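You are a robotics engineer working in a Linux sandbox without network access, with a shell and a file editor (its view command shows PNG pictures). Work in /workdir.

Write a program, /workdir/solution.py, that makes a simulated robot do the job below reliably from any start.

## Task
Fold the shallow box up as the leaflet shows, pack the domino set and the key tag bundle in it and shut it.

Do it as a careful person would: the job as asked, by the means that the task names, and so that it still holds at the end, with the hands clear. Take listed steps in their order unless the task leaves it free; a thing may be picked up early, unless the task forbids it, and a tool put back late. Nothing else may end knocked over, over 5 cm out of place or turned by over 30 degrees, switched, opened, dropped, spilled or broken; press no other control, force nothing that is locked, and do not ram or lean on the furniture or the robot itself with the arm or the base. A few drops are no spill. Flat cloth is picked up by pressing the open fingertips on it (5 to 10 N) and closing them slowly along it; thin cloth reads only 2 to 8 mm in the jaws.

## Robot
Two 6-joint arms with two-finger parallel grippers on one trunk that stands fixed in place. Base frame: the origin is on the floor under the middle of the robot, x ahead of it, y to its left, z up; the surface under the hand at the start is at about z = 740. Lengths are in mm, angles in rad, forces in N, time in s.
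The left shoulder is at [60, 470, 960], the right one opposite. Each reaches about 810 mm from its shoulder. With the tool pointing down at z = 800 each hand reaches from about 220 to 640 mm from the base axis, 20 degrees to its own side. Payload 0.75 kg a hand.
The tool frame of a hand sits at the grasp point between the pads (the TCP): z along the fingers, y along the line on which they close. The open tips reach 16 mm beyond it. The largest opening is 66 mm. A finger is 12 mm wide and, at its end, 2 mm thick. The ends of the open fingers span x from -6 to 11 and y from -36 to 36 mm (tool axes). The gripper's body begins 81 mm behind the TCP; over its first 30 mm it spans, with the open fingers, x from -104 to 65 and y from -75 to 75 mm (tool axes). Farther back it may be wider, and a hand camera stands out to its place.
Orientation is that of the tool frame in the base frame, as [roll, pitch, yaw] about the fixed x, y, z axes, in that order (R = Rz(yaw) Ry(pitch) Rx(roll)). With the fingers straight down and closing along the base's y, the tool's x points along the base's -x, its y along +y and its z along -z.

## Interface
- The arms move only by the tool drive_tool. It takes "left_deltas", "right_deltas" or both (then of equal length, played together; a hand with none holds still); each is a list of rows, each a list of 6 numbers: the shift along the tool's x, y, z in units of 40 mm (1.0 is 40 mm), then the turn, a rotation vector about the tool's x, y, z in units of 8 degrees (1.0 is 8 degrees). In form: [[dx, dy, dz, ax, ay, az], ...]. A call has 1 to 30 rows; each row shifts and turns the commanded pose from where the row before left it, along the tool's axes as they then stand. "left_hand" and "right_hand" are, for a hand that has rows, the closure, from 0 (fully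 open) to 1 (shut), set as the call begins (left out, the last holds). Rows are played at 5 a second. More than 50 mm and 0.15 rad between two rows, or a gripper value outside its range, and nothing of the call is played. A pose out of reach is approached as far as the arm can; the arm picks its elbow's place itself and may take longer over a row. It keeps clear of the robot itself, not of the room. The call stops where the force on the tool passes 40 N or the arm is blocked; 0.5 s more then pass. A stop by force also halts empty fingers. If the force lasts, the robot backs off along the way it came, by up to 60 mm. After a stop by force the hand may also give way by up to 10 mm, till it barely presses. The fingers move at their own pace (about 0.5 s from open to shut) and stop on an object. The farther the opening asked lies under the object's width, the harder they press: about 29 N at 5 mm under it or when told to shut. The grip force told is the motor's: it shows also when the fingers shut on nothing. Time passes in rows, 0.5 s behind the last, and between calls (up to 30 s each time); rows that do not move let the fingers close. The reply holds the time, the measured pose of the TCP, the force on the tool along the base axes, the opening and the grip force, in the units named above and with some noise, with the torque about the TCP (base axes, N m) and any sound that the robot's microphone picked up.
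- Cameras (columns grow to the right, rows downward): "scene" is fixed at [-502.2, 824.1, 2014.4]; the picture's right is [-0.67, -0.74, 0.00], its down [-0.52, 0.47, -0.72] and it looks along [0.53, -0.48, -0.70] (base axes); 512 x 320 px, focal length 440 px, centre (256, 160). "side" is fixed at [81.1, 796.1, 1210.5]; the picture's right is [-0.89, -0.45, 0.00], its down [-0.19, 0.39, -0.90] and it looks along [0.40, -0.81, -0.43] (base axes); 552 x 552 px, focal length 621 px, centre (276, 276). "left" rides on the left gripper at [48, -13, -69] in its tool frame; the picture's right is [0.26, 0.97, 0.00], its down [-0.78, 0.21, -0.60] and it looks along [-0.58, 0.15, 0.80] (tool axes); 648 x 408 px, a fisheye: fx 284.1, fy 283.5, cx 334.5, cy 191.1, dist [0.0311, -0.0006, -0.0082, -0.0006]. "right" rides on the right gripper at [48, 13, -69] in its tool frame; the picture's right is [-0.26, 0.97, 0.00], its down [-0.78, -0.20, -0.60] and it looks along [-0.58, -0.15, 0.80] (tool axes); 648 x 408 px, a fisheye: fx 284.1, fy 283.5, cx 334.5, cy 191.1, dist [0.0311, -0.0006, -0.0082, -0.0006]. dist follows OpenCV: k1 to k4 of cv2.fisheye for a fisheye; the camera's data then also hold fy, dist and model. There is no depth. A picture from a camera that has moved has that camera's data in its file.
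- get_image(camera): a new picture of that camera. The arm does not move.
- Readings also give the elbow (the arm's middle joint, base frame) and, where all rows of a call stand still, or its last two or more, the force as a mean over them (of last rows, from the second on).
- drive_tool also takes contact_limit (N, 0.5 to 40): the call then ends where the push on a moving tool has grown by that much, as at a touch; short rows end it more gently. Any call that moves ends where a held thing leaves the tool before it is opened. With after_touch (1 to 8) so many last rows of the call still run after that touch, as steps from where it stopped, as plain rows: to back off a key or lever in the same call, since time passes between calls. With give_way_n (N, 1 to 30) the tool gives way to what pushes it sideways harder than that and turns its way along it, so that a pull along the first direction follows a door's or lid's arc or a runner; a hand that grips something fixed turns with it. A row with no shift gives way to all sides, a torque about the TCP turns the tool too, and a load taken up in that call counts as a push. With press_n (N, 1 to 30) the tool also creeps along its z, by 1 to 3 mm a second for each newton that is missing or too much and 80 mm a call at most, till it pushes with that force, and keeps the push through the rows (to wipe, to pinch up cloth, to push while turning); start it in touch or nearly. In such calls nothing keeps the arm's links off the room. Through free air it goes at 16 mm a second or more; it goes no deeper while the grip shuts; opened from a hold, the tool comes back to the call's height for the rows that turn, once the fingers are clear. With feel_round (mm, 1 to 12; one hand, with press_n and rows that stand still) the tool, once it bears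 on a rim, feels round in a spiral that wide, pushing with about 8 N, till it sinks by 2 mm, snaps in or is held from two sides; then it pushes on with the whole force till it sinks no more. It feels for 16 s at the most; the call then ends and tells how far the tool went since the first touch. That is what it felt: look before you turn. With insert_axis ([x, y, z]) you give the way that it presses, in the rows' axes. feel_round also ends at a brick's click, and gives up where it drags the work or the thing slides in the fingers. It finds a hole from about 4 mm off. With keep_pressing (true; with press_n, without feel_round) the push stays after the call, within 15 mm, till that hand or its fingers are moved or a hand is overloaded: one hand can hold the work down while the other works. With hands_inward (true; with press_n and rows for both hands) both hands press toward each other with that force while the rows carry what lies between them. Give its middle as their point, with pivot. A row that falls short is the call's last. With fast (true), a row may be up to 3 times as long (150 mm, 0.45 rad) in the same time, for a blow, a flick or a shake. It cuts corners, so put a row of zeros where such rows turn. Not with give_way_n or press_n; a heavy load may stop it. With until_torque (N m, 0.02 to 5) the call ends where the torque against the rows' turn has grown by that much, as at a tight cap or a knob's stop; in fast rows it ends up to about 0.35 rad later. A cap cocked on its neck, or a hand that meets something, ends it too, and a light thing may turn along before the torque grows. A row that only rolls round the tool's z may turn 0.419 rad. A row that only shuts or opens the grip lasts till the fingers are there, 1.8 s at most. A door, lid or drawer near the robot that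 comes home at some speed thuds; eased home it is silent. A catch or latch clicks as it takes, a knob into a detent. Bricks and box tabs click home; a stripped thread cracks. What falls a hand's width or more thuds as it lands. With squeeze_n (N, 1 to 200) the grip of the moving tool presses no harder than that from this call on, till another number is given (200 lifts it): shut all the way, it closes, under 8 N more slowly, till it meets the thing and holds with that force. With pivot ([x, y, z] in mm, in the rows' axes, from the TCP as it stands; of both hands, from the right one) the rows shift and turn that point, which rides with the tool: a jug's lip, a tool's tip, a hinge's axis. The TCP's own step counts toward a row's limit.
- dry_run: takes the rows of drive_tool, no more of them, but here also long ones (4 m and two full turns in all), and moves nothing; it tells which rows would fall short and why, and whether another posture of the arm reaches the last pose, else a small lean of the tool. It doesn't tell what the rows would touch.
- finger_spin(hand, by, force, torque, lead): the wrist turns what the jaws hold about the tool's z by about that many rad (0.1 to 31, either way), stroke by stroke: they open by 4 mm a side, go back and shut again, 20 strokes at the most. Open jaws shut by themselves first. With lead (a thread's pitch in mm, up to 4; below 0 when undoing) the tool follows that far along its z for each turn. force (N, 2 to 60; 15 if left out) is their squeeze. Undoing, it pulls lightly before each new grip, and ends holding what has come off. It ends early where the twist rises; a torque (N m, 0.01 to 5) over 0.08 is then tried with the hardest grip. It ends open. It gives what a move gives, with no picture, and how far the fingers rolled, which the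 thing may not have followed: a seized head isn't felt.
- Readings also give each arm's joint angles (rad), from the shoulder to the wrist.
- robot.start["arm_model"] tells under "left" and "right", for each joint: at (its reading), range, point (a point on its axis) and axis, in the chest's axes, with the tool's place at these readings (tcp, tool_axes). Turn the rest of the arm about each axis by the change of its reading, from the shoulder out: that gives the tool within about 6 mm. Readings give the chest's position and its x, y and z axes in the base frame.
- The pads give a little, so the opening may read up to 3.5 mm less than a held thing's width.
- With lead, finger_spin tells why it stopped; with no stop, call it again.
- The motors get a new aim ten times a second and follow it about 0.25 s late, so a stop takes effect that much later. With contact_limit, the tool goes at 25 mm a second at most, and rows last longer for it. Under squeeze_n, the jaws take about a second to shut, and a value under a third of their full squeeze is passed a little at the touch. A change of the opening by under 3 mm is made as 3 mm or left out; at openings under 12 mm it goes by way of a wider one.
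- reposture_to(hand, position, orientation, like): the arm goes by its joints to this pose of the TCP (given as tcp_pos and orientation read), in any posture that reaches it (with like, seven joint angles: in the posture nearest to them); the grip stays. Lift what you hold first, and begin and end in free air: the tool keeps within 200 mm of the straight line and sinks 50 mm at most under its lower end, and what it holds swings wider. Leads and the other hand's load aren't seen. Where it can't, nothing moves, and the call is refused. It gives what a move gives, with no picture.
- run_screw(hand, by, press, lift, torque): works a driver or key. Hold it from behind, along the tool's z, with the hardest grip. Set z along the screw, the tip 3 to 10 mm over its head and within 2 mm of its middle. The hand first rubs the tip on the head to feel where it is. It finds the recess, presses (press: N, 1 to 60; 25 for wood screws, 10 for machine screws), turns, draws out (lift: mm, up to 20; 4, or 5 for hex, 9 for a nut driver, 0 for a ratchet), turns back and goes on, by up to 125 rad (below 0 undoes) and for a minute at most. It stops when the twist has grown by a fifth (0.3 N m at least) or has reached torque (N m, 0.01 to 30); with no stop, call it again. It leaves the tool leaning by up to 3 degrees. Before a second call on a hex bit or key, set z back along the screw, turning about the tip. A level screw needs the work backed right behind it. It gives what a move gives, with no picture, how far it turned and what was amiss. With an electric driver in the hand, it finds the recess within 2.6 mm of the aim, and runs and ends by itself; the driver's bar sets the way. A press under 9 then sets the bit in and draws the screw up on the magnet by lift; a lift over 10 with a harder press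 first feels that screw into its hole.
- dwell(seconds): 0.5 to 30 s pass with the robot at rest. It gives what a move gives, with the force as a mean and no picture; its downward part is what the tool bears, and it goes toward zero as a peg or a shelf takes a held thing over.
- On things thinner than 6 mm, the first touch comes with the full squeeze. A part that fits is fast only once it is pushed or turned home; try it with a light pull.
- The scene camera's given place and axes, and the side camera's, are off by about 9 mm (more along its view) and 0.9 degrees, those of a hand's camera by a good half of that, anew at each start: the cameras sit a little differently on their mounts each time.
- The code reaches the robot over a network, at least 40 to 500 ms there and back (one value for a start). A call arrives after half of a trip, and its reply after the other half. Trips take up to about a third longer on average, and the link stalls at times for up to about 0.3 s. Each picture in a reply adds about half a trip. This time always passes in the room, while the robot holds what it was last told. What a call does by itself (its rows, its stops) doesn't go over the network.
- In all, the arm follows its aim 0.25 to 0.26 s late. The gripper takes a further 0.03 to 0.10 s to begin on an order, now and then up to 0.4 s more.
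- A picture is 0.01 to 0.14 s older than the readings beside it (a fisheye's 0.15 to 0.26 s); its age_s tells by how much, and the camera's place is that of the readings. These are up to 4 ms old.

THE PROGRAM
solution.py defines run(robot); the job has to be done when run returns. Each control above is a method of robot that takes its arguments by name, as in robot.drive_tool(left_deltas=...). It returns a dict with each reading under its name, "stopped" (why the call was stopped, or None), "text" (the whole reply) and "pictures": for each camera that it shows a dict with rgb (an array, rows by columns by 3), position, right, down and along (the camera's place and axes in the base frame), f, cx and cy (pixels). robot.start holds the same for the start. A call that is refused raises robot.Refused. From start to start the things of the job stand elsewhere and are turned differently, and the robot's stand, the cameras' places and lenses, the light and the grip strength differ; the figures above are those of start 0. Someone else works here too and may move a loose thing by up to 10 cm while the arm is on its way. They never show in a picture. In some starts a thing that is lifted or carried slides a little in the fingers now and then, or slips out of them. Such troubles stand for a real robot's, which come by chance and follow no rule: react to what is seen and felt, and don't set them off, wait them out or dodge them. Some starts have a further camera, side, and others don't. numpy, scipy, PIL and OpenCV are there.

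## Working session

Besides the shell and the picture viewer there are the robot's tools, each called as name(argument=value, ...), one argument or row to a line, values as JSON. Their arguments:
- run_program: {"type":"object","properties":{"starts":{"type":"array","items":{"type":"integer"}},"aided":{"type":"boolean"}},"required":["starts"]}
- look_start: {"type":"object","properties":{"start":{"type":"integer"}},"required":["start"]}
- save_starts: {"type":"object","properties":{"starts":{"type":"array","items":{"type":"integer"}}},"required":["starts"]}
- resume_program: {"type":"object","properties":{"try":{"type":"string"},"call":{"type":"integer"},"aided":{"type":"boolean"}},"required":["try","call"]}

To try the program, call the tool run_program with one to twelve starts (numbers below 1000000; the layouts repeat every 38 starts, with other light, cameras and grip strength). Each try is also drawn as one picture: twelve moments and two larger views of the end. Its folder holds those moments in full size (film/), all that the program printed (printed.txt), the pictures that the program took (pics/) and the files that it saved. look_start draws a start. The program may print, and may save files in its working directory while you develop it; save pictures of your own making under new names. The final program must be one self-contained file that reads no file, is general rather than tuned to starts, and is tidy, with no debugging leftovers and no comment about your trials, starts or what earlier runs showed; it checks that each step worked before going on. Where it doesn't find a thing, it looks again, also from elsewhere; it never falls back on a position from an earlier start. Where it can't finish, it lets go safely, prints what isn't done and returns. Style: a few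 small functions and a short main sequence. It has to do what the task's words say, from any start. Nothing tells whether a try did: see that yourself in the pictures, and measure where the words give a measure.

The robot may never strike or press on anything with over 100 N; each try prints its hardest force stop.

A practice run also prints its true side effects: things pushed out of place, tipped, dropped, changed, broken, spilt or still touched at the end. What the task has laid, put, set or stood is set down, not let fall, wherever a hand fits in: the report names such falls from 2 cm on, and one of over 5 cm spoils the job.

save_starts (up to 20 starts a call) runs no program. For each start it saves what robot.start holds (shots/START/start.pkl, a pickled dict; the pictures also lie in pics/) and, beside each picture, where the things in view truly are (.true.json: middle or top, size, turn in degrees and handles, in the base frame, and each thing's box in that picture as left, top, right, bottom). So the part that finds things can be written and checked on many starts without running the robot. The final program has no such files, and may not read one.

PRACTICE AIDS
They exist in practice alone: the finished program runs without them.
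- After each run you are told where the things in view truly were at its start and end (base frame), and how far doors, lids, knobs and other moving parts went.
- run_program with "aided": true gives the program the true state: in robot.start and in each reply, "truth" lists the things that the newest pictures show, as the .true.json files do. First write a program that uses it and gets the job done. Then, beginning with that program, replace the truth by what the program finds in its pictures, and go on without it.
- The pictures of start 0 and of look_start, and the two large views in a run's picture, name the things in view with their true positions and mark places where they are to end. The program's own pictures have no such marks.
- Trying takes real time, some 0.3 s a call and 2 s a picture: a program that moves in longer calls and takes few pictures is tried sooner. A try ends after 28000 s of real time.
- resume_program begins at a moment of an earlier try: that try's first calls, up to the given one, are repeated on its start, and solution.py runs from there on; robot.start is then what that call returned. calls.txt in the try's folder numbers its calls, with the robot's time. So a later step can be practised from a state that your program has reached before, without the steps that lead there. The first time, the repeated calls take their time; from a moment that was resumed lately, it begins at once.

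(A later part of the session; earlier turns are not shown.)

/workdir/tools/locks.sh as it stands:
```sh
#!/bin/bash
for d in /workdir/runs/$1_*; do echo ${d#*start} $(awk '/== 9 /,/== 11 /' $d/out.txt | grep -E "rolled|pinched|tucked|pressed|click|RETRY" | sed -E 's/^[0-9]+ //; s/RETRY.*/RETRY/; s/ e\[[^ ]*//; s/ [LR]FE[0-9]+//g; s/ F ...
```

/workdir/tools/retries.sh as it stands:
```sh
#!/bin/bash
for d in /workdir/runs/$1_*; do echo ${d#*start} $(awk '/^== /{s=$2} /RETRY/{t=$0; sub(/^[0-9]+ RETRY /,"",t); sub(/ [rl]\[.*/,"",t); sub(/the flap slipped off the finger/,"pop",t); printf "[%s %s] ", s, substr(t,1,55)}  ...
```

run_program(
  starts=[2025,2026,2027,2028,2029,2030,2031,2032,2033,2034,2035,2036],
  aided=true,
)

```text
start 2025: the program ran to its end; ended at 1447 s after 1184 calls; force stops 0; side effects: none; picture: runs/105_start2025/film.png
truly, at the start (base frame, mm): shallow box middle [467.0, -125.0, 741.0], turned 13.0 degrees; domino set middle [363.0, -465.0, 753.0], turned -169.0 degrees; shallow box inside top [466.0, -123.0, 743.0], turned 13.0 degrees; key tag bundle middle [425.0, 380.0, 752.0], turned 124.0 degrees; shallow box left lid wing middle [331.0, 61.0, 741.0], turned to 0.0 degrees (shut 90.0, open 0.0); shallow box lid middle [420.0, 78.0, 741.0], turned to 0.0 degrees (shut 90.0, open 0.0); shallow box left back ear middle [344.0, -44.0, 741.0], turned to 0.0 degrees (shut 90.0, open 0.0); shallow box lid flap middle [399.0, 173.0, 741.0], turned to 0.0 degrees (shut 90.0, open 0.0); shallow box back wall middle [443.0, -21.0, 741.0], turned to -0.0 degrees (shut 90.0, open 0.0); shallow box right lid wing middle [508.0, 102.0, 741.0], turned to 0.0 degrees (shut 90.0, open 0.0); shallow box left front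 ear middle [392.0, -252.0, 741.0], turned to -0.0 degrees (shut 90.0, open 0.0); shallow box right back ear middle [542.0, 2.0, 741.0], turned to 0.0 degrees (shut 90.0, open 0.0); shallow box left side middle [368.0, -147.0, 741.0], turned to -0.0 degrees (shut 90.0, open 0.0); shallow box wall top middle [497.0, -256.0, 741.0], turned to -0.0 degrees (shut 90.0, open 0.0); shallow box inner wall middle [503.0, -284.0, 741.0], turned to 0.0 degrees (shut 90.0, open 0.0); shallow box front wall middle [490.0, -229.0, 741.0], turned to -0.0 degrees (shut 90.0, open 0.0)
truly, at the end (base frame, mm): shallow box middle [416.0, -17.0, 741.0], turned 1.0 degrees; domino set middle [416.0, -41.0, 756.0], turned -178.0 degrees; shallow box inside top [416.0, -16.0, 743.0], turned 1.0 degrees; key tag bundle middle [415.0, 15.0, 755.0], turned -178.0 degrees; shallow box wall top middle [418.0, -96.0, 792.0], turned to 87.1 degrees (shut 90.0, open 0.0); shallow box front wall middle [418.0, -99.0, 767.0], turned to 89.4 degrees (shut 90.0, open 0.0); shallow box inner wall middle [418.0, -92.0, 767.0], turned to 92.1 degrees (shut 90.0, open 0.0); shallow box lid flap middle [418.0, -88.0, 764.0], turned to 85.1 degrees (shut 90.0, open 0.0); shallow box left back ear middle [366.0, 59.0, 767.0], turned to 91.2 degrees (shut 90.0, open 0.0); shallow box back wall middle [414.0, 65.0, 767.0], turned to 87.8 degrees (shut 90.0, open 0.0); shallow box right back ear middle [463.0, 61.0, 766.0], turned to 91.2 degrees (shut 90.0, open 0.0); shallow box left side middle [340.0, -19.0, 767.0], turned to 89.9 degrees (shut 90.0, open 0.0)
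truly, parts that move: shallow box left lid wing turns from 90 (shut) to 0 (open) degrees: 0 at the start, 0 to 161.1 on the way, 95.6 at the end; shallow box lid turns from 90 (shut) to 0 (open) degrees: 0 at the start, -0.6 to 94.7 on the way, 94.7 at the end; shallow box left back ear turns from 90 (shut) to 0 (open) degrees: 0 at the start, -78.9 to 172 on the way, 91.2 at the end; shallow box lid flap turns from 90 (shut) to 0 (open) degrees: 0 at the start, 0 to 112.1 on the way, 85.1 at the end; shallow box back wall turns from 90 (shut) to 0 (open) degrees: -0 at the start, -0.1 to 90.9 on the way, 87.8 at the end; shallow box right lid wing turns from 90 (shut) to 0 (open) degrees: 0 at the start, 0 to 158.6 on the way, 94.7 at the end; shallow box left front ear turns from 90 (shut) to 0 (open) degrees: -0 at the start, -78.9 to 146.5 on the way, 89.6 at the end; shallow box right back ear turns from 90 (shut) to 0 (open) degrees: 0 at the start, -78.9 to 172 on the way, 91.2 at the end
1183 at [415.1 -21.7 0.8] back=85 lid=91 | d[0.4 -3 0.3] 
ALL DONE
real 2234

start 2026: the program ran to its end; ended at 1554 s after 1080 calls; force stops 0; side effects: none; picture: runs/105_start2026/film.png
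truly, at the start (base frame, mm): shallow box middle [455.0, 91.0, 741.0], turned 139.0 degrees; domino set middle [597.0, -294.0, 753.0], turned -140.0 degrees; shallow box inside top [454.0, 90.0, 743.0], turned 139.0 degrees; key tag bundle middle [428.0, 387.0, 752.0], turned -150.0 degrees; shallow box right front ear middle [448.0, 239.0, 741.0], turned to -0.0 degrees (shut 90.0, open 0.0); shallow box right side middle [378.0, 157.0, 741.0], turned to 0.0 degrees (shut 90.0, open 0.0); shallow box front wall middle [524.0, 172.0, 741.0], turned to -0.0 degrees (shut 90.0, open 0.0); shallow box wall top middle [543.0, 194.0, 741.0], turned to -0.0 degrees (shut 90.0, open 0.0); shallow box inner wall middle [561.0, 215.0, 741.0], turned to 0.0 degrees (shut 90.0, open 0.0); shallow box lid middle [319.0, -67.0, 741.0], turned to -0.0 degrees (shut 90.0, open 0.0); shallow box lid flap middle [256.0, -141.0, 741.0], turned to -0.0 degrees (shut 90.0, open 0.0); shallow box right back ear middle [309.0, 76.0, 741.0], turned to 0.0 degrees (shut 90.0, open 0.0); shallow box right lid wing middle [248.0, -10.0, 741.0], turned to 0.0 degrees (shut 90.0, open 0.0); shallow box left lid wing middle [387.0, -129.0, 741.0], turned to 0.0 degrees (shut 90.0, open 0.0); shallow box back wall middle [385.0, 10.0, 741.0], turned to -0.0 degrees (shut 90.0, open 0.0); shallow box left front ear middle [602.0, 107.0, 741.0], turned to -0.0 degrees (shut 90.0, open 0.0)
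truly, at the end (base frame, mm): shallow box middle [399.0, 19.0, 741.0], turned -180.0 degrees; shallow box inside top [399.0, 18.0, 743.0], turned -180.0 degrees; shallow box wall top middle [399.0, 98.0, 792.0], turned to 88.0 degrees (shut 90.0, open 0.0); shallow box front wall middle [399.0, 101.0, 767.0], turned to 89.4 degrees (shut 90.0, open 0.0); shallow box inner wall middle [399.0, 94.0, 767.0], turned to 91.2 degrees (shut 90.0, open 0.0); shallow box lid flap middle [399.0, 90.0, 767.0], turned to 86.0 degrees (shut 90.0, open 0.0); shallow box right back ear middle [351.0, -58.0, 767.0], turned to 91.7 degrees (shut 90.0, open 0.0); shallow box back wall middle [399.0, -63.0, 767.0], turned to 87.8 degrees (shut 90.0, open 0.0); shallow box right side middle [322.0, 19.0, 767.0], turned to 89.9 degrees (shut 90.0, open 0.0); shallow box right lid wing middle [330.0, 15.0, 770.0], turned to 98.1 degrees (shut 90.0, open 0.0)
truly, parts that move: shallow box right front ear turns from 90 (shut) to 0 (open) degrees: -0 at the start, -77.8 to 147.2 on the way, 89.6 at the end; shallow box right side turns from 90 (shut) to 0 (open) degrees: 0 at the start, -0.3 to 160.6 on the way, 89.9 at the end; shallow box front wall turns from 90 (shut) to 0 (open) degrees: -0 at the start, -0.1 to 90.6 on the way, 89.4 at the end; shallow box wall top turns from 90 (shut) to 0 (open) degrees: -0 at the start, -0 to 97.7 on the way, 88 at the end; shallow box inner wall turns from 90 (shut) to 0 (open) degrees: 0 at the start, 0 to 109.3 on the way, 91.2 at the end; shallow box lid turns from 90 (shut) to 0 (open) degrees: -0 at the start, -0.3 to 93.7 on the way, 93.7 at the end; shallow box lid flap turns from 90 (shut) to 0 (open) degrees: -0 at the start, -0 to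 112.5 on the way, 86 at the end; shallow box right back ear turns from 90 (shut) to 0 (open) degrees: 0 at the start, -77.7 to 172 on the way, 91.7 at the end
1079 at [406.1 -21.2 0.3] back=86 lid=92 | d[-1.5 -2.4 0.4] LF86 lid94
ALL DONE
real 2343

start 2027: the program ran to its end; ended at 1337 s after 979 calls; force stops 0; side effects: none; picture: runs/105_start2027/film.png
truly, at the start (base frame, mm): shallow box middle [425.0, -68.0, 741.0], turned -10.0 degrees; domino set middle [697.0, -288.0, 753.0], turned -147.0 degrees; shallow box inside top [425.0, -66.0, 743.0], turned -10.0 degrees; key tag bundle middle [586.0, 337.0, 752.0], turned -77.0 degrees; shallow box left lid wing middle [373.0, 156.0, 741.0], turned to 0.0 degrees (shut 90.0, open 0.0); shallow box left back ear middle [344.0, 55.0, 741.0], turned to 0.0 degrees (shut 90.0, open 0.0); shallow box lid middle [462.0, 137.0, 741.0], turned to 0.0 degrees (shut 90.0, open 0.0); shallow box back wall middle [444.0, 37.0, 741.0], turned to -0.0 degrees (shut 90.0, open 0.0); shallow box lid flap middle [480.0, 232.0, 741.0], turned to 0.0 degrees (shut 90.0, open 0.0); shallow box left side middle [325.0, -50.0, 741.0], turned to -0.0 degrees (shut 90.0, open 0.0); shallow box right lid wing middle [553.0, 124.0, 741.0], turned to 0.0 degrees (shut 90.0, open 0.0); shallow box right back ear middle [544.0, 18.0, 741.0], turned to 0.0 degrees (shut 90.0, open 0.0); shallow box left front ear middle [306.0, -156.0, 741.0], turned to -0.0 degrees (shut 90.0, open 0.0); shallow box right side middle [525.0, -86.0, 741.0], turned to -0.0 degrees (shut 90.0, open 0.0); shallow box front wall middle [406.0, -173.0, 741.0], turned to -0.0 degrees (shut 90.0, open 0.0)
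truly, at the end (base frame, mm): shallow box middle [404.0, -26.0, 741.0], turned 0.0 degrees; domino set middle [405.0, -51.0, 756.0], turned 180.0 degrees; shallow box inside top [404.0, -24.0, 743.0], turned 0.0 degrees; key tag bundle middle [405.0, 7.0, 755.0], turned 0.0 degrees; shallow box wall top middle [403.0, -105.0, 792.0], turned to 87.9 degrees (shut 90.0, open 0.0); shallow box front wall middle [403.0, -108.0, 767.0], turned to 89.4 degrees (shut 90.0, open 0.0); shallow box inner wall middle [403.0, -101.0, 767.0], turned to 91.3 degrees (shut 90.0, open 0.0); shallow box lid flap middle [403.0, -96.0, 764.0], turned to 85.1 degrees (shut 90.0, open 0.0); shallow box left back ear middle [356.0, 52.0, 767.0], turned to 91.4 degrees (shut 90.0, open 0.0); shallow box back wall middle [404.0, 57.0, 767.0], turned to 87.8 degrees (shut 90.0, open 0.0); shallow box right back ear middle [452.0, 51.0, 766.0], turned to 91.5 degrees (shut 90.0, open 0.0); shallow box left side middle [327.0, -26.0, 767.0], turned to 89.9 degrees (shut 90.0, open 0.0); shallow box left lid wing middle [334.0, -21.0, 769.0], turned to 96.0 degrees (shut 90.0, open 0.0); shallow box lid middle [404.0, -19.0, 788.0], turned to 94.7 degrees (shut 90.0, open 0.0)
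truly, parts that move: shallow box left lid wing turns from 90 (shut) to 0 (open) degrees: 0 at the start, 0 to 161 on the way, 96 at the end; shallow box left back ear turns from 90 (shut) to 0 (open) degrees: 0 at the start, -78.7 to 172 on the way, 91.4 at the end; shallow box lid turns from 90 (shut) to 0 (open) degrees: 0 at the start, -0.3 to 94.7 on the way, 94.7 at the end; shallow box back wall turns from 90 (shut) to 0 (open) degrees: -0 at the start, -0.1 to 90.9 on the way, 87.8 at the end; shallow box lid flap turns from 90 (shut) to 0 (open) degrees: 0 at the start, 0 to 111.8 on the way, 85.1 at the end; shallow box left side turns from 90 (shut) to 0 (open) degrees: -0 at the start, -0 to 160.9 on the way, 89.9 at the end; shallow box right lid wing turns from 90 (shut) to 0 (open) degrees: 0 at the start, 0 to 161 on the way, 96.1 at the end; shallow box right back ear turns from 90 (shut) to 0 (open) degrees: 0 at the start, -78.9 to 172 on the way, 91.5 at the end
978 at [403.7 -21.6 0.1] back=88 lid=90 | d[-2.4 -1.2 -0.3] lid95
ALL DONE
real 2039

start 2028: the program ran to its end; ended at 1452 s after 950 calls; force stops 0; side effects: none; picture: runs/105_start2028/film.png
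truly, at the start (base frame, mm): shallow box middle [438.0, -26.0, 741.0], turned -21.0 degrees; domino set middle [394.0, -369.0, 753.0], turned -66.0 degrees; shallow box inside top [439.0, -24.0, 743.0], turned -21.0 degrees; key tag bundle middle [452.0, 333.0, 752.0], turned -66.0 degrees; shallow box left back ear middle [383.0, 110.0, 741.0], turned to 0.0 degrees (shut 90.0, open 0.0); shallow box left lid wing middle [431.0, 204.0, 741.0], turned to 0.0 degrees (shut 90.0, open 0.0); shallow box back wall middle [477.0, 74.0, 741.0], turned to -0.0 degrees (shut 90.0, open 0.0); shallow box left side middle [344.0, 11.0, 741.0], turned to -0.0 degrees (shut 90.0, open 0.0); shallow box lid middle [515.0, 168.0, 741.0], turned to 0.0 degrees (shut 90.0, open 0.0); shallow box left front ear middle [305.0, -89.0, 741.0], turned to -0.0 degrees (shut 90.0, open 0.0); shallow box right back ear middle [572.0, 36.0, 741.0], turned to 0.0 degrees (shut 90.0, open 0.0); shallow box wall top middle [389.0, -152.0, 741.0], turned to -0.0 degrees (shut 90.0, open 0.0); shallow box inner wall middle [379.0, -178.0, 741.0], turned to 0.0 degrees (shut 90.0, open 0.0); shallow box lid flap middle [550.0, 258.0, 741.0], turned to 0.0 degrees (shut 90.0, open 0.0); shallow box front wall middle [399.0, -125.0, 741.0], turned to -0.0 degrees (shut 90.0, open 0.0); shallow box right lid wing middle [601.0, 138.0, 741.0], turned to 0.0 degrees (shut 90.0, open 0.0)
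truly, at the end (base frame, mm): shallow box middle [414.0, -10.0, 741.0], turned 0.0 degrees; domino set middle [413.0, -41.0, 756.0], turned 2.0 degrees; shallow box inside top [414.0, -8.0, 743.0], turned 0.0 degrees; key tag bundle middle [415.0, 25.0, 755.0], turned 1.0 degrees; shallow box wall top middle [415.0, -88.0, 792.0], turned to 88.0 degrees (shut 90.0, open 0.0); shallow box front wall middle [415.0, -91.0, 767.0], turned to 89.4 degrees (shut 90.0, open 0.0); shallow box inner wall middle [415.0, -84.0, 767.0], turned to 91.2 degrees (shut 90.0, open 0.0); shallow box lid flap middle [415.0, -80.0, 766.0], turned to 85.7 degrees (shut 90.0, open 0.0); shallow box left back ear middle [365.0, 67.0, 767.0], turned to 91.4 degrees (shut 90.0, open 0.0); shallow box right front ear middle [462.0, -88.0, 767.0], turned to 89.6 degrees (shut 90.0, open 0.0); shallow box back wall middle [414.0, 73.0, 767.0], turned to 87.8 degrees (shut 90.0, open 0.0); shallow box right back ear middle [462.0, 68.0, 767.0], turned to 91.5 degrees (shut 90.0, open 0.0)
truly, parts that move: shallow box left back ear turns from 90 (shut) to 0 (open) degrees: 0 at the start, -78 to 172 on the way, 91.4 at the end; shallow box left lid wing turns from 90 (shut) to 0 (open) degrees: 0 at the start, 0 to 161.8 on the way, 96.6 at the end; shallow box back wall turns from 90 (shut) to 0 (open) degrees: -0 at the start, -0.1 to 90.9 on the way, 87.8 at the end; shallow box left side turns from 90 (shut) to 0 (open) degrees: -0 at the start, -0 to 160.7 on the way, 89.9 at the end; shallow box lid turns from 90 (shut) to 0 (open) degrees: 0 at the start, -0.2 to 94 on the way, 94 at the end; shallow box left front ear turns from 90 (shut) to 0 (open) degrees: -0 at the start, -78.1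 to 148.2 on the way, 89.6 at the end; shallow box right back ear turns from 90 (shut) to 0 (open) degrees: 0 at the start, -78.9 to 172 on the way, 91.5 at the end; shallow box wall top turns from 90 (shut) to 0 (open) degrees: -0 at the start, -0 to 97.5 on the way, 88 at the end
949 at [413.5 -15.9 0.2] back=85 lid=92 | d[-0.6 -2.4 0.9] LF86
ALL DONE
real 2164

start 2029: the program ran to its end; ended at 1218 s after 945 calls; force stops 0; side effects: none; picture: runs/105_start2029/film.png
truly, at the start (base frame, mm): shallow box middle [434.0, -73.0, 741.0], turned 18.0 degrees; domino set middle [462.0, -355.0, 753.0], turned -48.0 degrees; shallow box inside top [433.0, -71.0, 743.0], turned 18.0 degrees; key tag bundle middle [643.0, 391.0, 752.0], turned 178.0 degrees; shallow box lid middle [368.0, 125.0, 741.0], turned to -0.0 degrees (shut 90.0, open 0.0); shallow box right lid wing middle [454.0, 157.0, 741.0], turned to 0.0 degrees (shut 90.0, open 0.0); shallow box lid flap middle [338.0, 217.0, 741.0], turned to 0.0 degrees (shut 90.0, open 0.0); shallow box left lid wing middle [281.0, 99.0, 741.0], turned to 0.0 degrees (shut 90.0, open 0.0); shallow box back wall middle [400.0, 28.0, 741.0], turned to -0.0 degrees (shut 90.0, open 0.0); shallow box right back ear middle [497.0, 60.0, 741.0], turned to 0.0 degrees (shut 90.0, open 0.0); shallow box left back ear middle [304.0, -4.0, 741.0], turned to 0.0 degrees (shut 90.0, open 0.0); shallow box left side middle [337.0, -105.0, 741.0], turned to -0.0 degrees (shut 90.0, open 0.0); shallow box left front ear middle [371.0, -207.0, 741.0], turned to -0.0 degrees (shut 90.0, open 0.0); shallow box right side middle [530.0, -41.0, 741.0], turned to -0.0 degrees (shut 90.0, open 0.0);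 shallow box front wall middle [468.0, -174.0, 741.0], turned to -0.0 degrees (shut 90.0, open 0.0); shallow box wall top middle [477.0, -201.0, 741.0], turned to -0.0 degrees (shut 90.0, open 0.0)
truly, at the end (base frame, mm): shallow box middle [402.0, -23.0, 741.0], turned 0.0 degrees; domino set middle [405.0, -46.0, 756.0], turned 0.0 degrees; shallow box inside top [402.0, -21.0, 743.0], turned 0.0 degrees; key tag bundle middle [403.0, 11.0, 755.0], turned -180.0 degrees; shallow box wall top middle [402.0, -101.0, 792.0], turned to 88.2 degrees (shut 90.0, open 0.0); shallow box front wall middle [402.0, -104.0, 767.0], turned to 89.4 degrees (shut 90.0, open 0.0); shallow box inner wall middle [402.0, -97.0, 767.0], turned to 91.0 degrees (shut 90.0, open 0.0); shallow box lid flap middle [402.0, -93.0, 765.0], turned to 85.3 degrees (shut 90.0, open 0.0); shallow box right front ear middle [449.0, -101.0, 767.0], turned to 89.6 degrees (shut 90.0, open 0.0); shallow box left back ear middle [354.0, 55.0, 767.0], turned to 91.2 degrees (shut 90.0, open 0.0); shallow box back wall middle [402.0, 60.0, 767.0], turned to 87.9 degrees (shut 90.0, open 0.0); shallow box right back ear middle [451.0, 55.0, 767.0], turned to 91.3 degrees (shut 90.0, open 0.0); shallow box left side middle [326.0, -22.0, 767.0], turned to 89.9 degrees (shut 90.0, open 0.0); shallow box left lid wing middle [332.0, -18.0, 769.0], turned to 95.6 degrees (shut 90.0, open 0.0)
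truly, parts that move: shallow box lid turns from 90 (shut) to 0 (open) degrees: -0 at the start, -0.3 to 94.5 on the way, 94.5 at the end; shallow box right lid wing turns from 90 (shut) to 0 (open) degrees: 0 at the start, 0 to 160.1 on the way, 95.3 at the end; shallow box lid flap turns from 90 (shut) to 0 (open) degrees: 0 at the start, 0 to 110.6 on the way, 85.3 at the end; shallow box left lid wing turns from 90 (shut) to 0 (open) degrees: 0 at the start, -0.3 to 160.6 on the way, 95.6 at the end; shallow box back wall turns from 90 (shut) to 0 (open) degrees: -0 at the start, -0.1 to 90.9 on the way, 87.9 at the end; shallow box right back ear turns from 90 (shut) to 0 (open) degrees: 0 at the start, -78.9 to 172 on the way, 91.3 at the end; shallow box left back ear turns from 90 (shut) to 0 (open) degrees: 0 at the start, -78.8 to 172 on the way, 91.2 at the end; shallow box left side turns from 90 (shut) to 0 (open) degrees: -0 at the start, -0.7 to 160.9 on the way, 89.9 at the end
944 at [404.7 -21.6 0] back=87 lid=90 | d[-2.5 -2.1 -0.6] LF85
ALL DONE
real 1906

start 2030: the program ran to its end; ended at 1259 s after 1008 calls; force stops 0; side effects: none; picture: runs/105_start2030/film.png
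truly, at the start (base frame, mm): shallow box middle [497.0, -24.0, 741.0], turned 9.0 degrees; domino set middle [695.0, -352.0, 753.0], turned 124.0 degrees; shallow box inside top [497.0, -23.0, 743.0], turned 9.0 degrees; key tag bundle middle [613.0, 325.0, 752.0], turned -62.0 degrees; shallow box left front ear middle [414.0, -147.0, 741.0], turned to -0.0 degrees (shut 90.0, open 0.0); shallow box left lid wing middle [373.0, 170.0, 741.0], turned to 0.0 degrees (shut 90.0, open 0.0); shallow box left back ear middle [380.0, 64.0, 741.0], turned to 0.0 degrees (shut 90.0, open 0.0); shallow box inner wall middle [524.0, -185.0, 741.0], turned to 0.0 degrees (shut 90.0, open 0.0); shallow box wall top middle [519.0, -158.0, 741.0], turned to -0.0 degrees (shut 90.0, open 0.0); shallow box lid middle [464.0, 181.0, 741.0], turned to 0.0 degrees (shut 90.0, open 0.0); shallow box front wall middle [514.0, -130.0, 741.0], turned to -0.0 degrees (shut 90.0, open 0.0); shallow box left side middle [397.0, -41.0, 741.0], turned to -0.0 degrees (shut 90.0, open 0.0); shallow box back wall middle [480.0, 81.0, 741.0], turned to -0.0 degrees (shut 90.0, open 0.0); shallow box lid flap middle [448.0, 277.0, 741.0], turned to 0.0 degrees (shut 90.0, open 0.0); shallow box right lid wing middle [553.0, 199.0, 741.0], turned to 0.0 degrees (shut 90.0, open 0.0); shallow box right back ear middle [580.0, 97.0, 741.0], turned to 0.0 degrees (shut 90.0, open 0.0)
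truly, at the end (base frame, mm): shallow box middle [445.0, -3.0, 741.0], turned -1.0 degrees; domino set middle [448.0, -25.0, 756.0], turned 179.0 degrees; shallow box inside top [445.0, -1.0, 743.0], turned -1.0 degrees; key tag bundle middle [446.0, 32.0, 755.0], turned -2.0 degrees; shallow box wall top middle [444.0, -81.0, 792.0], turned to 87.9 degrees (shut 90.0, open 0.0); shallow box front wall middle [444.0, -85.0, 767.0], turned to 89.4 degrees (shut 90.0, open 0.0); shallow box left back ear middle [398.0, 76.0, 767.0], turned to 91.2 degrees (shut 90.0, open 0.0); shallow box inner wall middle [444.0, -77.0, 767.0], turned to 91.3 degrees (shut 90.0, open 0.0); shallow box lid flap middle [444.0, -73.0, 767.0], turned to 86.1 degrees (shut 90.0, open 0.0); shallow box back wall middle [447.0, 80.0, 767.0], turned to 87.7 degrees (shut 90.0, open 0.0); shallow box right back ear middle [495.0, 74.0, 766.0], turned to 91.4 degrees (shut 90.0, open 0.0)
truly, parts that move: shallow box left front ear turns from 90 (shut) to 0 (open) degrees: -0 at the start, -77 to 147.5 on the way, 89.6 at the end; shallow box left lid wing turns from 90 (shut) to 0 (open) degrees: 0 at the start, -0.4 to 164 on the way, 97.6 at the end; shallow box left back ear turns from 90 (shut) to 0 (open) degrees: 0 at the start, -77 to 172 on the way, 91.2 at the end; shallow box inner wall turns from 90 (shut) to 0 (open) degrees: 0 at the start, -0.3 to 109.5 on the way, 91.3 at the end; shallow box wall top turns from 90 (shut) to 0 (open) degrees: -0 at the start, -0 to 97.7 on the way, 87.9 at the end; shallow box lid turns from 90 (shut) to 0 (open) degrees: 0 at the start, -0.3 to 93.6 on the way, 93.6 at the end; shallow box front wall turns from 90 (shut) to 0 (open) degrees: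 -0 at the start, -0.1 to 90.6 on the way, 89.4 at the end; shallow box left side turns from 90 (shut) to 0 (open) degrees: -0 at the start, -0 to 160.4 on the way, 89.8 at the end
1007 at [439.5 -7 -1] back=86 lid=92 | d[-1 -0.9 -0.2] LF86 lid94
ALL DONE
real 1958

start 2031: the program ran to its end; ended at 1328 s after 1071 calls; force stops 0; side effects: none; picture: runs/105_start2031/film.png
truly, at the start (base frame, mm): shallow box middle [479.0, -3.0, 741.0], turned -8.0 degrees; domino set middle [410.0, -356.0, 753.0], turned 129.0 degrees; shallow box inside top [479.0, -1.0, 743.0], turned -8.0 degrees; key tag bundle middle [647.0, 209.0, 752.0], turned -100.0 degrees; shallow box left front ear middle [364.0, -96.0, 741.0], turned to -0.0 degrees (shut 90.0, open 0.0); kitchen scale tare button middle [532.0, 1075.0, 839.0], slid to -0.0 (shut 0.0, open 2.0); shallow box left side middle [378.0, 11.0, 741.0], turned to -0.0 degrees (shut 90.0, open 0.0); shallow box wall top middle [461.0, -137.0, 741.0], turned to -0.0 degrees (shut 90.0, open 0.0); shallow box inner wall middle [457.0, -164.0, 741.0], turned to 0.0 degrees (shut 90.0, open 0.0); shallow box front wall middle [465.0, -108.0, 741.0], turned to -0.0 degrees (shut 90.0, open 0.0); shallow box left back ear middle [392.0, 116.0, 741.0], turned to 0.0 degrees (shut 90.0, open 0.0); shallow box right front ear middle [565.0, -122.0, 741.0], turned to -0.0 degrees (shut 90.0, open 0.0); kitchen scale middle [618.0, 1130.0, 829.0], turned -90.0 degrees
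truly, at the end (base frame, mm): shallow box middle [415.0, -17.0, 741.0], turned -1.0 degrees; domino set middle [413.0, -42.0, 756.0], turned 179.0 degrees; shallow box inside top [415.0, -15.0, 743.0], turned -1.0 degrees; key tag bundle middle [417.0, 17.0, 755.0], turned 179.0 degrees; shallow box wall top middle [414.0, -95.0, 792.0], turned to 88.1 degrees (shut 90.0, open 0.0); shallow box front wall middle [414.0, -98.0, 767.0], turned to 89.4 degrees (shut 90.0, open 0.0); shallow box inner wall middle [414.0, -91.0, 767.0], turned to 91.1 degrees (shut 90.0, open 0.0); shallow box lid flap middle [414.0, -87.0, 766.0], turned to 85.6 degrees (shut 90.0, open 0.0); shallow box left back ear middle [368.0, 62.0, 767.0], turned to 90.9 degrees (shut 90.0, open 0.0); shallow box back wall middle [417.0, 66.0, 767.0], turned to 87.7 degrees (shut 90.0, open 0.0); shallow box right back ear middle [465.0, 60.0, 767.0], turned to 90.9 degrees (shut 90.0, open 0.0)
truly, parts that move: shallow box left front ear turns from 90 (shut) to 0 (open) degrees: -0 at the start, -78.7 to 147.7 on the way, 89.6 at the end; kitchen scale tare button slides from 0 (shut) to 2 (open) mm: -0 at the start, -0 to -0 on the way, -0 at the end; shallow box left side turns from 90 (shut) to 0 (open) degrees: -0 at the start, -0 to 160.9 on the way, 89.9 at the end; shallow box wall top turns from 90 (shut) to 0 (open) degrees: -0 at the start, -0 to 97.5 on the way, 88.1 at the end; shallow box inner wall turns from 90 (shut) to 0 (open) degrees: 0 at the start, -0.4 to 110 on the way, 91.1 at the end; shallow box front wall turns from 90 (shut) to 0 (open) degrees: -0 at the start, -0.1 to 90.6 on the way, 89.4 at the end; shallow box left back ear turns from 90 (shut) to 0 (open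) degrees: 0 at the start, -78.7 to 172 on the way, 90.9 at the end; shallow box right front ear turns from 90 (shut) to 0 (open) degrees: -0 at the start, -78.9 to 146.5 on the way, 89.6 at the end
1070 at [415.4 -20.8 -1.2] back=86 lid=92 | d[0.4 -1.1 -0.5] 
ALL DONE
real 2086

start 2032: the program ran to its end; ended at 1267 s after 912 calls; force stops 0; side effects: none; picture: runs/105_start2032/film.png
truly, at the start (base frame, mm): shallow box middle [456.0, -136.0, 741.0], turned 1.0 degrees; domino set middle [472.0, -547.0, 753.0], turned 40.0 degrees; shallow box inside top [456.0, -134.0, 743.0], turned 1.0 degrees; key tag bundle middle [517.0, 247.0, 752.0], turned -155.0 degrees; shallow box inner wall middle [458.0, -299.0, 741.0], turned to 0.0 degrees (shut 90.0, open 0.0); shallow box wall top middle [457.0, -271.0, 741.0], turned to -0.0 degrees (shut 90.0, open 0.0); shallow box front wall middle [457.0, -243.0, 741.0], turned to -0.0 degrees (shut 90.0, open 0.0); shallow box right front ear middle [559.0, -243.0, 741.0], turned to -0.0 degrees (shut 90.0, open 0.0); shallow box left front ear middle [356.0, -245.0, 741.0], turned to -0.0 degrees (shut 90.0, open 0.0); shallow box left back ear middle [354.0, -31.0, 741.0], turned to 0.0 degrees (shut 90.0, open 0.0); shallow box left lid wing middle [363.0, 75.0, 741.0], turned to 0.0 degrees (shut 90.0, open 0.0); shallow box left side middle [355.0, -137.0, 741.0], turned to -0.0 degrees (shut 90.0, open 0.0); shallow box right side middle [558.0, -135.0, 741.0], turned to -0.0 degrees (shut 90.0, open 0.0); shallow box back wall middle [455.0, -29.0, 741.0], turned to -0.0 degrees (shut 90.0, open 0.0); shallow box lid middle [454.0, 72.0, 741.0], turned to 0.0 degrees (shut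 90.0, open 0.0); leaflet middle [727.0, -156.0, 873.0], turned -95.0 degrees
truly, at the end (base frame, mm): shallow box middle [409.0, -21.0, 741.0], turned 1.0 degrees; domino set middle [408.0, -46.0, 756.0], turned 2.0 degrees; shallow box inside top [409.0, -19.0, 743.0], turned 1.0 degrees; key tag bundle middle [408.0, 13.0, 755.0], turned -179.0 degrees; shallow box wall top middle [411.0, -99.0, 792.0], turned to 87.4 degrees (shut 90.0, open 0.0); shallow box front wall middle [411.0, -102.0, 767.0], turned to 89.4 degrees (shut 90.0, open 0.0); shallow box inner wall middle [411.0, -95.0, 767.0], turned to 91.8 degrees (shut 90.0, open 0.0); shallow box lid flap middle [411.0, -91.0, 766.0], turned to 85.8 degrees (shut 90.0, open 0.0); shallow box left back ear middle [359.0, 56.0, 767.0], turned to 91.8 degrees (shut 90.0, open 0.0); shallow box back wall middle [407.0, 62.0, 767.0], turned to 87.8 degrees (shut 90.0, open 0.0)
truly, parts that move: shallow box inner wall turns from 90 (shut) to 0 (open) degrees: 0 at the start, -0.3 to 109.4 on the way, 91.8 at the end; shallow box wall top turns from 90 (shut) to 0 (open) degrees: -0 at the start, -0 to 97.7 on the way, 87.4 at the end; shallow box front wall turns from 90 (shut) to 0 (open) degrees: -0 at the start, -0.1 to 90.6 on the way, 89.4 at the end; shallow box right front ear turns from 90 (shut) to 0 (open) degrees: -0 at the start, -78.9 to 147.2 on the way, 89.6 at the end; shallow box left front ear turns from 90 (shut) to 0 (open) degrees: -0 at the start, -77.8 to 147.6 on the way, 89.6 at the end; shallow box left back ear turns from 90 (shut) to 0 (open) degrees: 0 at the start, -77.8 to 172 on the way, 91.8 at the end; shallow box left lid wing turns from 90 (shut) to 0 (open) degrees: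 0 at the start, 0 to 164.6 on the way, 98.1 at the end; shallow box left side turns from 90 (shut) to 0 (open) degrees: -0 at the start, -0 to 160.6 on the way, 89.9 at the end
911 at [418.1 -16.6 1.8] back=86 lid=92 | d[-2.2 -0.6 0.8] LF86
ALL DONE
real 1928

start 2033: the program ran to its end; ended at 1359 s after 990 calls; force stops 0; side effects: none; picture: runs/105_start2033/film.png
truly, at the start (base frame, mm): shallow box middle [397.0, -6.0, 741.0], turned 35.0 degrees; domino set middle [513.0, -436.0, 753.0], turned 157.0 degrees; shallow box inside top [396.0, -4.0, 743.0], turned 35.0 degrees; key tag bundle middle [389.0, 398.0, 752.0], turned 42.0 degrees; shallow box left front ear middle [376.0, -152.0, 741.0], turned to -0.0 degrees (shut 90.0, open 0.0); shallow box back wall middle [335.0, 81.0, 741.0], turned to -0.0 degrees (shut 90.0, open 0.0); shallow box left side middle [314.0, -65.0, 741.0], turned to -0.0 degrees (shut 90.0, open 0.0); shallow box lid middle [276.0, 164.0, 741.0], turned to -0.0 degrees (shut 90.0, open 0.0); shallow box right back ear middle [418.0, 140.0, 741.0], turned to 0.0 degrees (shut 90.0, open 0.0); shallow box right lid wing middle [349.0, 220.0, 741.0], turned to 0.0 degrees (shut 90.0, open 0.0); shallow box left back ear middle [252.0, 22.0, 741.0], turned to 0.0 degrees (shut 90.0, open 0.0); shallow box left lid wing middle [200.0, 114.0, 741.0], turned to 0.0 degrees (shut 90.0, open 0.0); shallow box front wall middle [458.0, -93.0, 741.0], turned to -0.0 degrees (shut 90.0, open 0.0); shallow box wall top middle [475.0, -116.0, 741.0], turned to -0.0 degrees (shut 90.0, open 0.0); shallow box right side middle [480.0, 53.0, 741.0], turned to -0.0 degrees (shut 90.0, open 0.0); shallow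 box inner wall middle [491.0, -139.0, 741.0], turned to 0.0 degrees (shut 90.0, open 0.0)
truly, at the end (base frame, mm): shallow box middle [414.0, -10.0, 741.0], turned 2.0 degrees; domino set middle [416.0, -34.0, 756.0], turned -178.0 degrees; shallow box inside top [414.0, -8.0, 743.0], turned 2.0 degrees; key tag bundle middle [410.0, 24.0, 755.0], turned 2.0 degrees; shallow box wall top middle [417.0, -89.0, 792.0], turned to 87.6 degrees (shut 90.0, open 0.0); shallow box front wall middle [417.0, -92.0, 767.0], turned to 89.4 degrees (shut 90.0, open 0.0); shallow box inner wall middle [417.0, -85.0, 767.0], turned to 91.6 degrees (shut 90.0, open 0.0); shallow box lid flap middle [417.0, -80.0, 765.0], turned to 85.4 degrees (shut 90.0, open 0.0); shallow box left back ear middle [363.0, 66.0, 767.0], turned to 91.5 degrees (shut 90.0, open 0.0); shallow box back wall middle [411.0, 72.0, 767.0], turned to 87.8 degrees (shut 90.0, open 0.0)
truly, parts that move: shallow box left front ear turns from 90 (shut) to 0 (open) degrees: -0 at the start, -78.5 to 145.3 on the way, 89.6 at the end; shallow box back wall turns from 90 (shut) to 0 (open) degrees: -0 at the start, -0.1 to 90.9 on the way, 87.8 at the end; shallow box left side turns from 90 (shut) to 0 (open) degrees: -0 at the start, -0 to 160.8 on the way, 89.9 at the end; shallow box lid turns from 90 (shut) to 0 (open) degrees: -0 at the start, -0.1 to 94.4 on the way, 94.4 at the end; shallow box right back ear turns from 90 (shut) to 0 (open) degrees: 0 at the start, -78.8 to 172 on the way, 91.1 at the end; shallow box right lid wing turns from 90 (shut) to 0 (open) degrees: 0 at the start, 0 to 158.5 on the way, 94.8 at the end; shallow box left back ear turns from 90 (shut) to 0 (open) degrees: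 0 at the start, -78.4 to 172 on the way, 91.5 at the end; shallow box left lid wing turns from 90 (shut) to 0 (open) degrees: 0 at the start, 0 to 162.7 on the way, 96.9 at the end
989 at [414.4 -13 1.4] back=88 lid=90 | d[-0.6 -0.2 -0.4] LF85
ALL DONE
real 2129

start 2034: the program ran to its end; ended at 1188 s after 871 calls; force stops 0; side effects: none; picture: runs/105_start2034/film.png
truly, at the start (base frame, mm): shallow box middle [423.0, -129.0, 741.0], turned -9.0 degrees; domino set middle [558.0, -440.0, 753.0], turned 136.0 degrees; shallow box inside top [423.0, -128.0, 743.0], turned -9.0 degrees; key tag bundle middle [569.0, 273.0, 752.0], turned -5.0 degrees; shallow box left lid wing middle [366.0, 94.0, 741.0], turned to 0.0 degrees (shut 90.0, open 0.0); shallow box left back ear middle [340.0, -8.0, 741.0], turned to 0.0 degrees (shut 90.0, open 0.0); shallow box lid middle [456.0, 76.0, 741.0], turned to 0.0 degrees (shut 90.0, open 0.0); shallow box back wall middle [440.0, -24.0, 741.0], turned to -0.0 degrees (shut 90.0, open 0.0); shallow box lid flap middle [471.0, 172.0, 741.0], turned to 0.0 degrees (shut 90.0, open 0.0); shallow box left side middle [322.0, -113.0, 741.0], turned to -0.0 degrees (shut 90.0, open 0.0); shallow box right lid wing middle [547.0, 65.0, 741.0], turned to 0.0 degrees (shut 90.0, open 0.0); shallow box right back ear middle [540.0, -41.0, 741.0], turned to 0.0 degrees (shut 90.0, open 0.0); shallow box right side middle [523.0, -145.0, 741.0], turned to -0.0 degrees (shut 90.0, open 0.0); shallow box left front ear middle [306.0, -219.0, 741.0], turned to -0.0 degrees (shut 90.0, open 0.0); shallow box front wall middle [406.0, -235.0, 741.0], turned to -0.0 degrees (shut 90.0, open 0.0); shallow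 box wall top middle [401.0, -263.0, 741.0], turned to -0.0 degrees (shut 90.0, open 0.0)
truly, at the end (base frame, mm): shallow box middle [400.0, -19.0, 741.0], turned -2.0 degrees; domino set middle [398.0, -45.0, 756.0], turned 179.0 degrees; shallow box inside top [400.0, -17.0, 743.0], turned -2.0 degrees; key tag bundle middle [404.0, 14.0, 755.0], turned -3.0 degrees; shallow box wall top middle [397.0, -97.0, 792.0], turned to 88.1 degrees (shut 90.0, open 0.0); shallow box front wall middle [397.0, -101.0, 767.0], turned to 89.4 degrees (shut 90.0, open 0.0); shallow box inner wall middle [397.0, -94.0, 767.0], turned to 91.1 degrees (shut 90.0, open 0.0); shallow box lid flap middle [397.0, -89.0, 767.0], turned to 85.9 degrees (shut 90.0, open 0.0); shallow box right front ear middle [444.0, -99.0, 767.0], turned to 89.6 degrees (shut 90.0, open 0.0); shallow box left back ear middle [355.0, 60.0, 767.0], turned to 91.2 degrees (shut 90.0, open 0.0); shallow box back wall middle [403.0, 64.0, 767.0], turned to 87.7 degrees (shut 90.0, open 0.0); shallow box right back ear middle [452.0, 57.0, 767.0], turned to 91.0 degrees (shut 90.0, open 0.0)
truly, parts that move: shallow box left lid wing turns from 90 (shut) to 0 (open) degrees: 0 at the start, -0.2 to 160.2 on the way, 95.4 at the end; shallow box left back ear turns from 90 (shut) to 0 (open) degrees: 0 at the start, -78.7 to 172 on the way, 91.2 at the end; shallow box lid turns from 90 (shut) to 0 (open) degrees: 0 at the start, -0.3 to 93.9 on the way, 93.9 at the end; shallow box back wall turns from 90 (shut) to 0 (open) degrees: -0 at the start, -0.1 to 90.9 on the way, 87.7 at the end; shallow box lid flap turns from 90 (shut) to 0 (open) degrees: 0 at the start, 0 to 110.6 on the way, 85.9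 at the end; shallow box left side turns from 90 (shut) to 0 (open) degrees: -0 at the start, -0.4 to 160.9 on the way, 89.9 at the end; shallow box right lid wing turns from 90 (shut) to 0 (open) degrees: 0 at the start, 0 to 158.8 on the way, 94.9 at the end; shallow box right back ear turns from 90 (shut) to 0 (open) degrees: 0 at the start, -78.9 to 172 on the way, 91 at the end
870 at [405.8 -19.6 -2.4] back=87 lid=91 | d[-0.8 -1.2 -0.2] LF86 lid94
ALL DONE
real 1849

start 2035: the program ran to its end; ended at 1457 s after 967 calls; force stops 0; side effects: none; picture: runs/105_start2035/film.png
truly, at the start (base frame, mm): shallow box middle [443.0, 13.0, 741.0], turned 9.0 degrees; domino set middle [374.0, -394.0, 753.0], turned -116.0 degrees; shallow box inside top [442.0, 14.0, 743.0], turned 9.0 degrees; key tag bundle middle [349.0, 374.0, 752.0], turned -145.0 degrees; shallow box left back ear middle [326.0, 102.0, 741.0], turned to 0.0 degrees (shut 90.0, open 0.0); shallow box left lid wing middle [320.0, 208.0, 741.0], turned to 0.0 degrees (shut 90.0, open 0.0); shallow box back wall middle [426.0, 118.0, 741.0], turned to -0.0 degrees (shut 90.0, open 0.0); shallow box lid middle [411.0, 218.0, 741.0], turned to 0.0 degrees (shut 90.0, open 0.0); shallow box left side middle [342.0, -3.0, 741.0], turned to -0.0 degrees (shut 90.0, open 0.0); shallow box left front ear middle [359.0, -109.0, 741.0], turned to -0.0 degrees (shut 90.0, open 0.0); shallow box lid flap middle [396.0, 314.0, 741.0], turned to 0.0 degrees (shut 90.0, open 0.0); shallow box right lid wing middle [500.0, 236.0, 741.0], turned to 0.0 degrees (shut 90.0, open 0.0); shallow box right back ear middle [527.0, 133.0, 741.0], turned to 0.0 degrees (shut 90.0,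 open 0.0); shallow box front wall middle [459.0, -93.0, 741.0], turned to -0.0 degrees (shut 90.0, open 0.0); shallow box wall top middle [463.0, -121.0, 741.0], turned to -0.0 degrees (shut 90.0, open 0.0); shallow box inner wall middle [468.0, -149.0, 741.0], turned to 0.0 degrees (shut 90.0, open 0.0)
truly, at the end (base frame, mm): shallow box middle [414.0, -19.0, 741.0], turned 1.0 degrees; domino set middle [415.0, -44.0, 756.0], turned -179.0 degrees; shallow box inside top [414.0, -18.0, 743.0], turned 1.0 degrees; key tag bundle middle [416.0, 17.0, 755.0], turned -178.0 degrees; shallow box wall top middle [415.0, -98.0, 792.0], turned to 82.1 degrees (shut 90.0, open 0.0); shallow box front wall middle [415.0, -101.0, 767.0], turned to 89.5 degrees (shut 90.0, open 0.0); shallow box inner wall middle [415.0, -94.0, 768.0], turned to 97.0 degrees (shut 90.0, open 0.0); shallow box lid flap middle [415.0, -90.0, 767.0], turned to 86.1 degrees (shut 90.0, open 0.0); shallow box right front ear middle [462.0, -97.0, 766.0], turned to 89.6 degrees (shut 90.0, open 0.0); shallow box left back ear middle [365.0, 58.0, 767.0], turned to 91.3 degrees (shut 90.0, open 0.0); shallow box back wall middle [413.0, 63.0, 767.0], turned to 87.7 degrees (shut 90.0, open 0.0); shallow box right back ear middle [462.0, 59.0, 766.0], turned to 91.5 degrees (shut 90.0, open 0.0); shallow box left side middle [337.0, -20.0, 767.0], turned to 89.7 degrees (shut 90.0, open 0.0)
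truly, parts that move: shallow box left back ear turns from 90 (shut) to 0 (open) degrees: 0 at the start, -78 to 172 on the way, 91.3 at the end; shallow box left lid wing turns from 90 (shut) to 0 (open) degrees: 0 at the start, 0 to 162.9 on the way, 97 at the end; shallow box back wall turns from 90 (shut) to 0 (open) degrees: -0 at the start, -0.1 to 90.9 on the way, 87.7 at the end; shallow box lid turns from 90 (shut) to 0 (open) degrees: 0 at the start, -0.3 to 93.6 on the way, 93.6 at the end; shallow box left side turns from 90 (shut) to 0 (open) degrees: -0 at the start, -0 to 160.7 on the way, 89.7 at the end; shallow box left front ear turns from 90 (shut) to 0 (open) degrees: -0 at the start, -78 to 147.7 on the way, 89.6 at the end; shallow box lid flap turns from 90 (shut) to 0 (open) degrees: 0 at the start, 0 to 110.2 on the way, 86.1 at the end; shallow box right lid wing turns from 90 (shut) to 0 (open) degrees: 0 at the start, 0 to 161.4 on the way, 96.5 at the end
966 at [411.9 -17.8 0.6] back=89 lid=89 | d[-0.3 0.9 -0.4] LF86 lid94
ALL DONE
real 2173

start 2036: the program ran to its end; ended at 1787 s after 1216 calls; force stops 0; side effects: none; picture: runs/105_start2036/film.png
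truly, at the start (base frame, mm): shallow box middle [478.0, -72.0, 741.0], turned -2.0 degrees; domino set middle [548.0, -389.0, 753.0], turned 117.0 degrees; shallow box inside top [478.0, -71.0, 743.0], turned -2.0 degrees; key tag bundle middle [688.0, 360.0, 752.0], turned 140.0 degrees
truly, at the end (base frame, mm): shallow box middle [439.0, -57.0, 742.0], turned -3.0 degrees; domino set middle [439.0, -443.0, 753.0], turned 180.0 degrees; shallow box inside top [440.0, -55.0, 743.0], turned -3.0 degrees; key tag bundle middle [528.0, 456.0, 752.0], turned 162.0 degrees; shallow box lid flap middle [458.0, 248.0, 742.0], turned to 0.2 degrees (shut 90.0, open 0.0); shallow box left lid wing middle [364.0, 160.0, 752.0], turned to 31.7 degrees (shut 90.0, open 0.0); shallow box wall top middle [435.0, -135.0, 792.0], turned to 89.1 degrees (shut 90.0, open 0.0); shallow box front wall middle [435.0, -138.0, 767.0], turned to 89.4 degrees (shut 90.0, open 0.0); shallow box inner wall middle [435.0, -131.0, 767.0], turned to 90.1 degrees (shut 90.0, open 0.0); shallow box lid middle [452.0, 151.0, 742.0], turned to -0.0 degrees (shut 90.0, open 0.0); shallow box right lid wing middle [541.0, 149.0, 750.0], turned to 26.6 degrees (shut 90.0, open 0.0); shallow box left back ear middle [349.0, 47.0, 766.0], turned to -44.9 degrees (shut 90.0, open 0.0); shallow box left side middle [363.0, -52.0, 767.0], turned to 90.0 degrees (shut 90.0, open 0.0)
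truly, parts that move: shallow box inner wall turns from 90 (shut) to 0 (open) degrees: 0 at the start, -0.1 to 109.4 on the way, 90.1 at the end; shallow box left front ear turns from 90 (shut) to 0 (open) degrees: -0 at the start, -78.9 to 148 on the way, 89.6 at the end; shallow box wall top turns from 90 (shut) to 0 (open) degrees: -0 at the start, -0 to 97.5 on the way, 89.1 at the end; shallow box front wall turns from 90 (shut) to 0 (open) degrees: -0 at the start, -0.1 to 90.6 on the way, 89.4 at the end; shallow box left side turns from 90 (shut) to 0 (open) degrees: -0 at the start, -0.2 to 161 on the way, 90 at the end; shallow box right front ear turns from 90 (shut) to 0 (open) degrees: -0 at the start, -78.9 to 147 on the way, 89.6 at the end; shallow box lid flap turns from 90 (shut) to 0 (open) degrees: 0 at the start, 0 to 0.2 on the way, 0.2 at the end; shallow box left lid wing turns from 90 (shut) to 0 (open) degrees: 0 at the start, 0 to 58.2 on the way, 31.7 at the end
FAILED 1215 the flap slipped off the finger
1216 failed r[-108,-353,251] e[0,0,0] F[0,1,0] w0 l[-150,444,250] e[4,-2,0] F[3,-1,0] w66  
real 2481
```

```bash
cd /workdir; tools/retries.sh 105; tools/locks.sh 105 | grep -E "^(2035|2036|2025)"; awk '/== 13 /,0' runs/105_start2036/out.txt | grep -v "^loosen\|RETRY" | cut -c1-230 | head -14
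```

```text
2025 [3 pop] [11 pop] [12 pop] [13 pop] ALL DONE
2026 [2 pop] [11 pop] ALL DONE
2027 ALL DONE
2028 [19 the domino set has slipped out of the hand] ALL DONE
2029 ALL DONE
2030 [20 the key tag bundle has slipped out of the hand] ALL DONE
2031 [3 pop] [19 the domino set is not between the fingers] ALL DONE
2032 [19 the domino set is not between the fingers] ALL DONE
2033 [1 the fingers do not pass the key tag bundle] [2 pop] [12 pop] ALL DONE
2034 ALL DONE
2035 [10 the inner wall does not fold down] ALL DONE
2036 [1 the key tag bundle has slipped out of the hand] [3 pop] [3 pop] [3 pop] [3 pop] [3 pop] [12 pop] [12 pop] [12 pop] [12 pop] [12 pop] [12 pop] FAILED 1215 the flap slipped off the finger
2025 rolled IW47 RS90 WT90 pinched [-77,12] w8 IW110 tucked IW102 WT77 CC pressed IW90 WT89
2035 rolled IW39 WT97 pinched [-74,12] w17 IW98 WT74 RETRY pinched [-73,11] w8 IW110 CC tucked IW99 WT80 pressed
2036 rolled IW46 WT88 pinched [-78,10] w8 IW109 WT71 CC tucked IW99 WT80 pressed IW90 WT89
```

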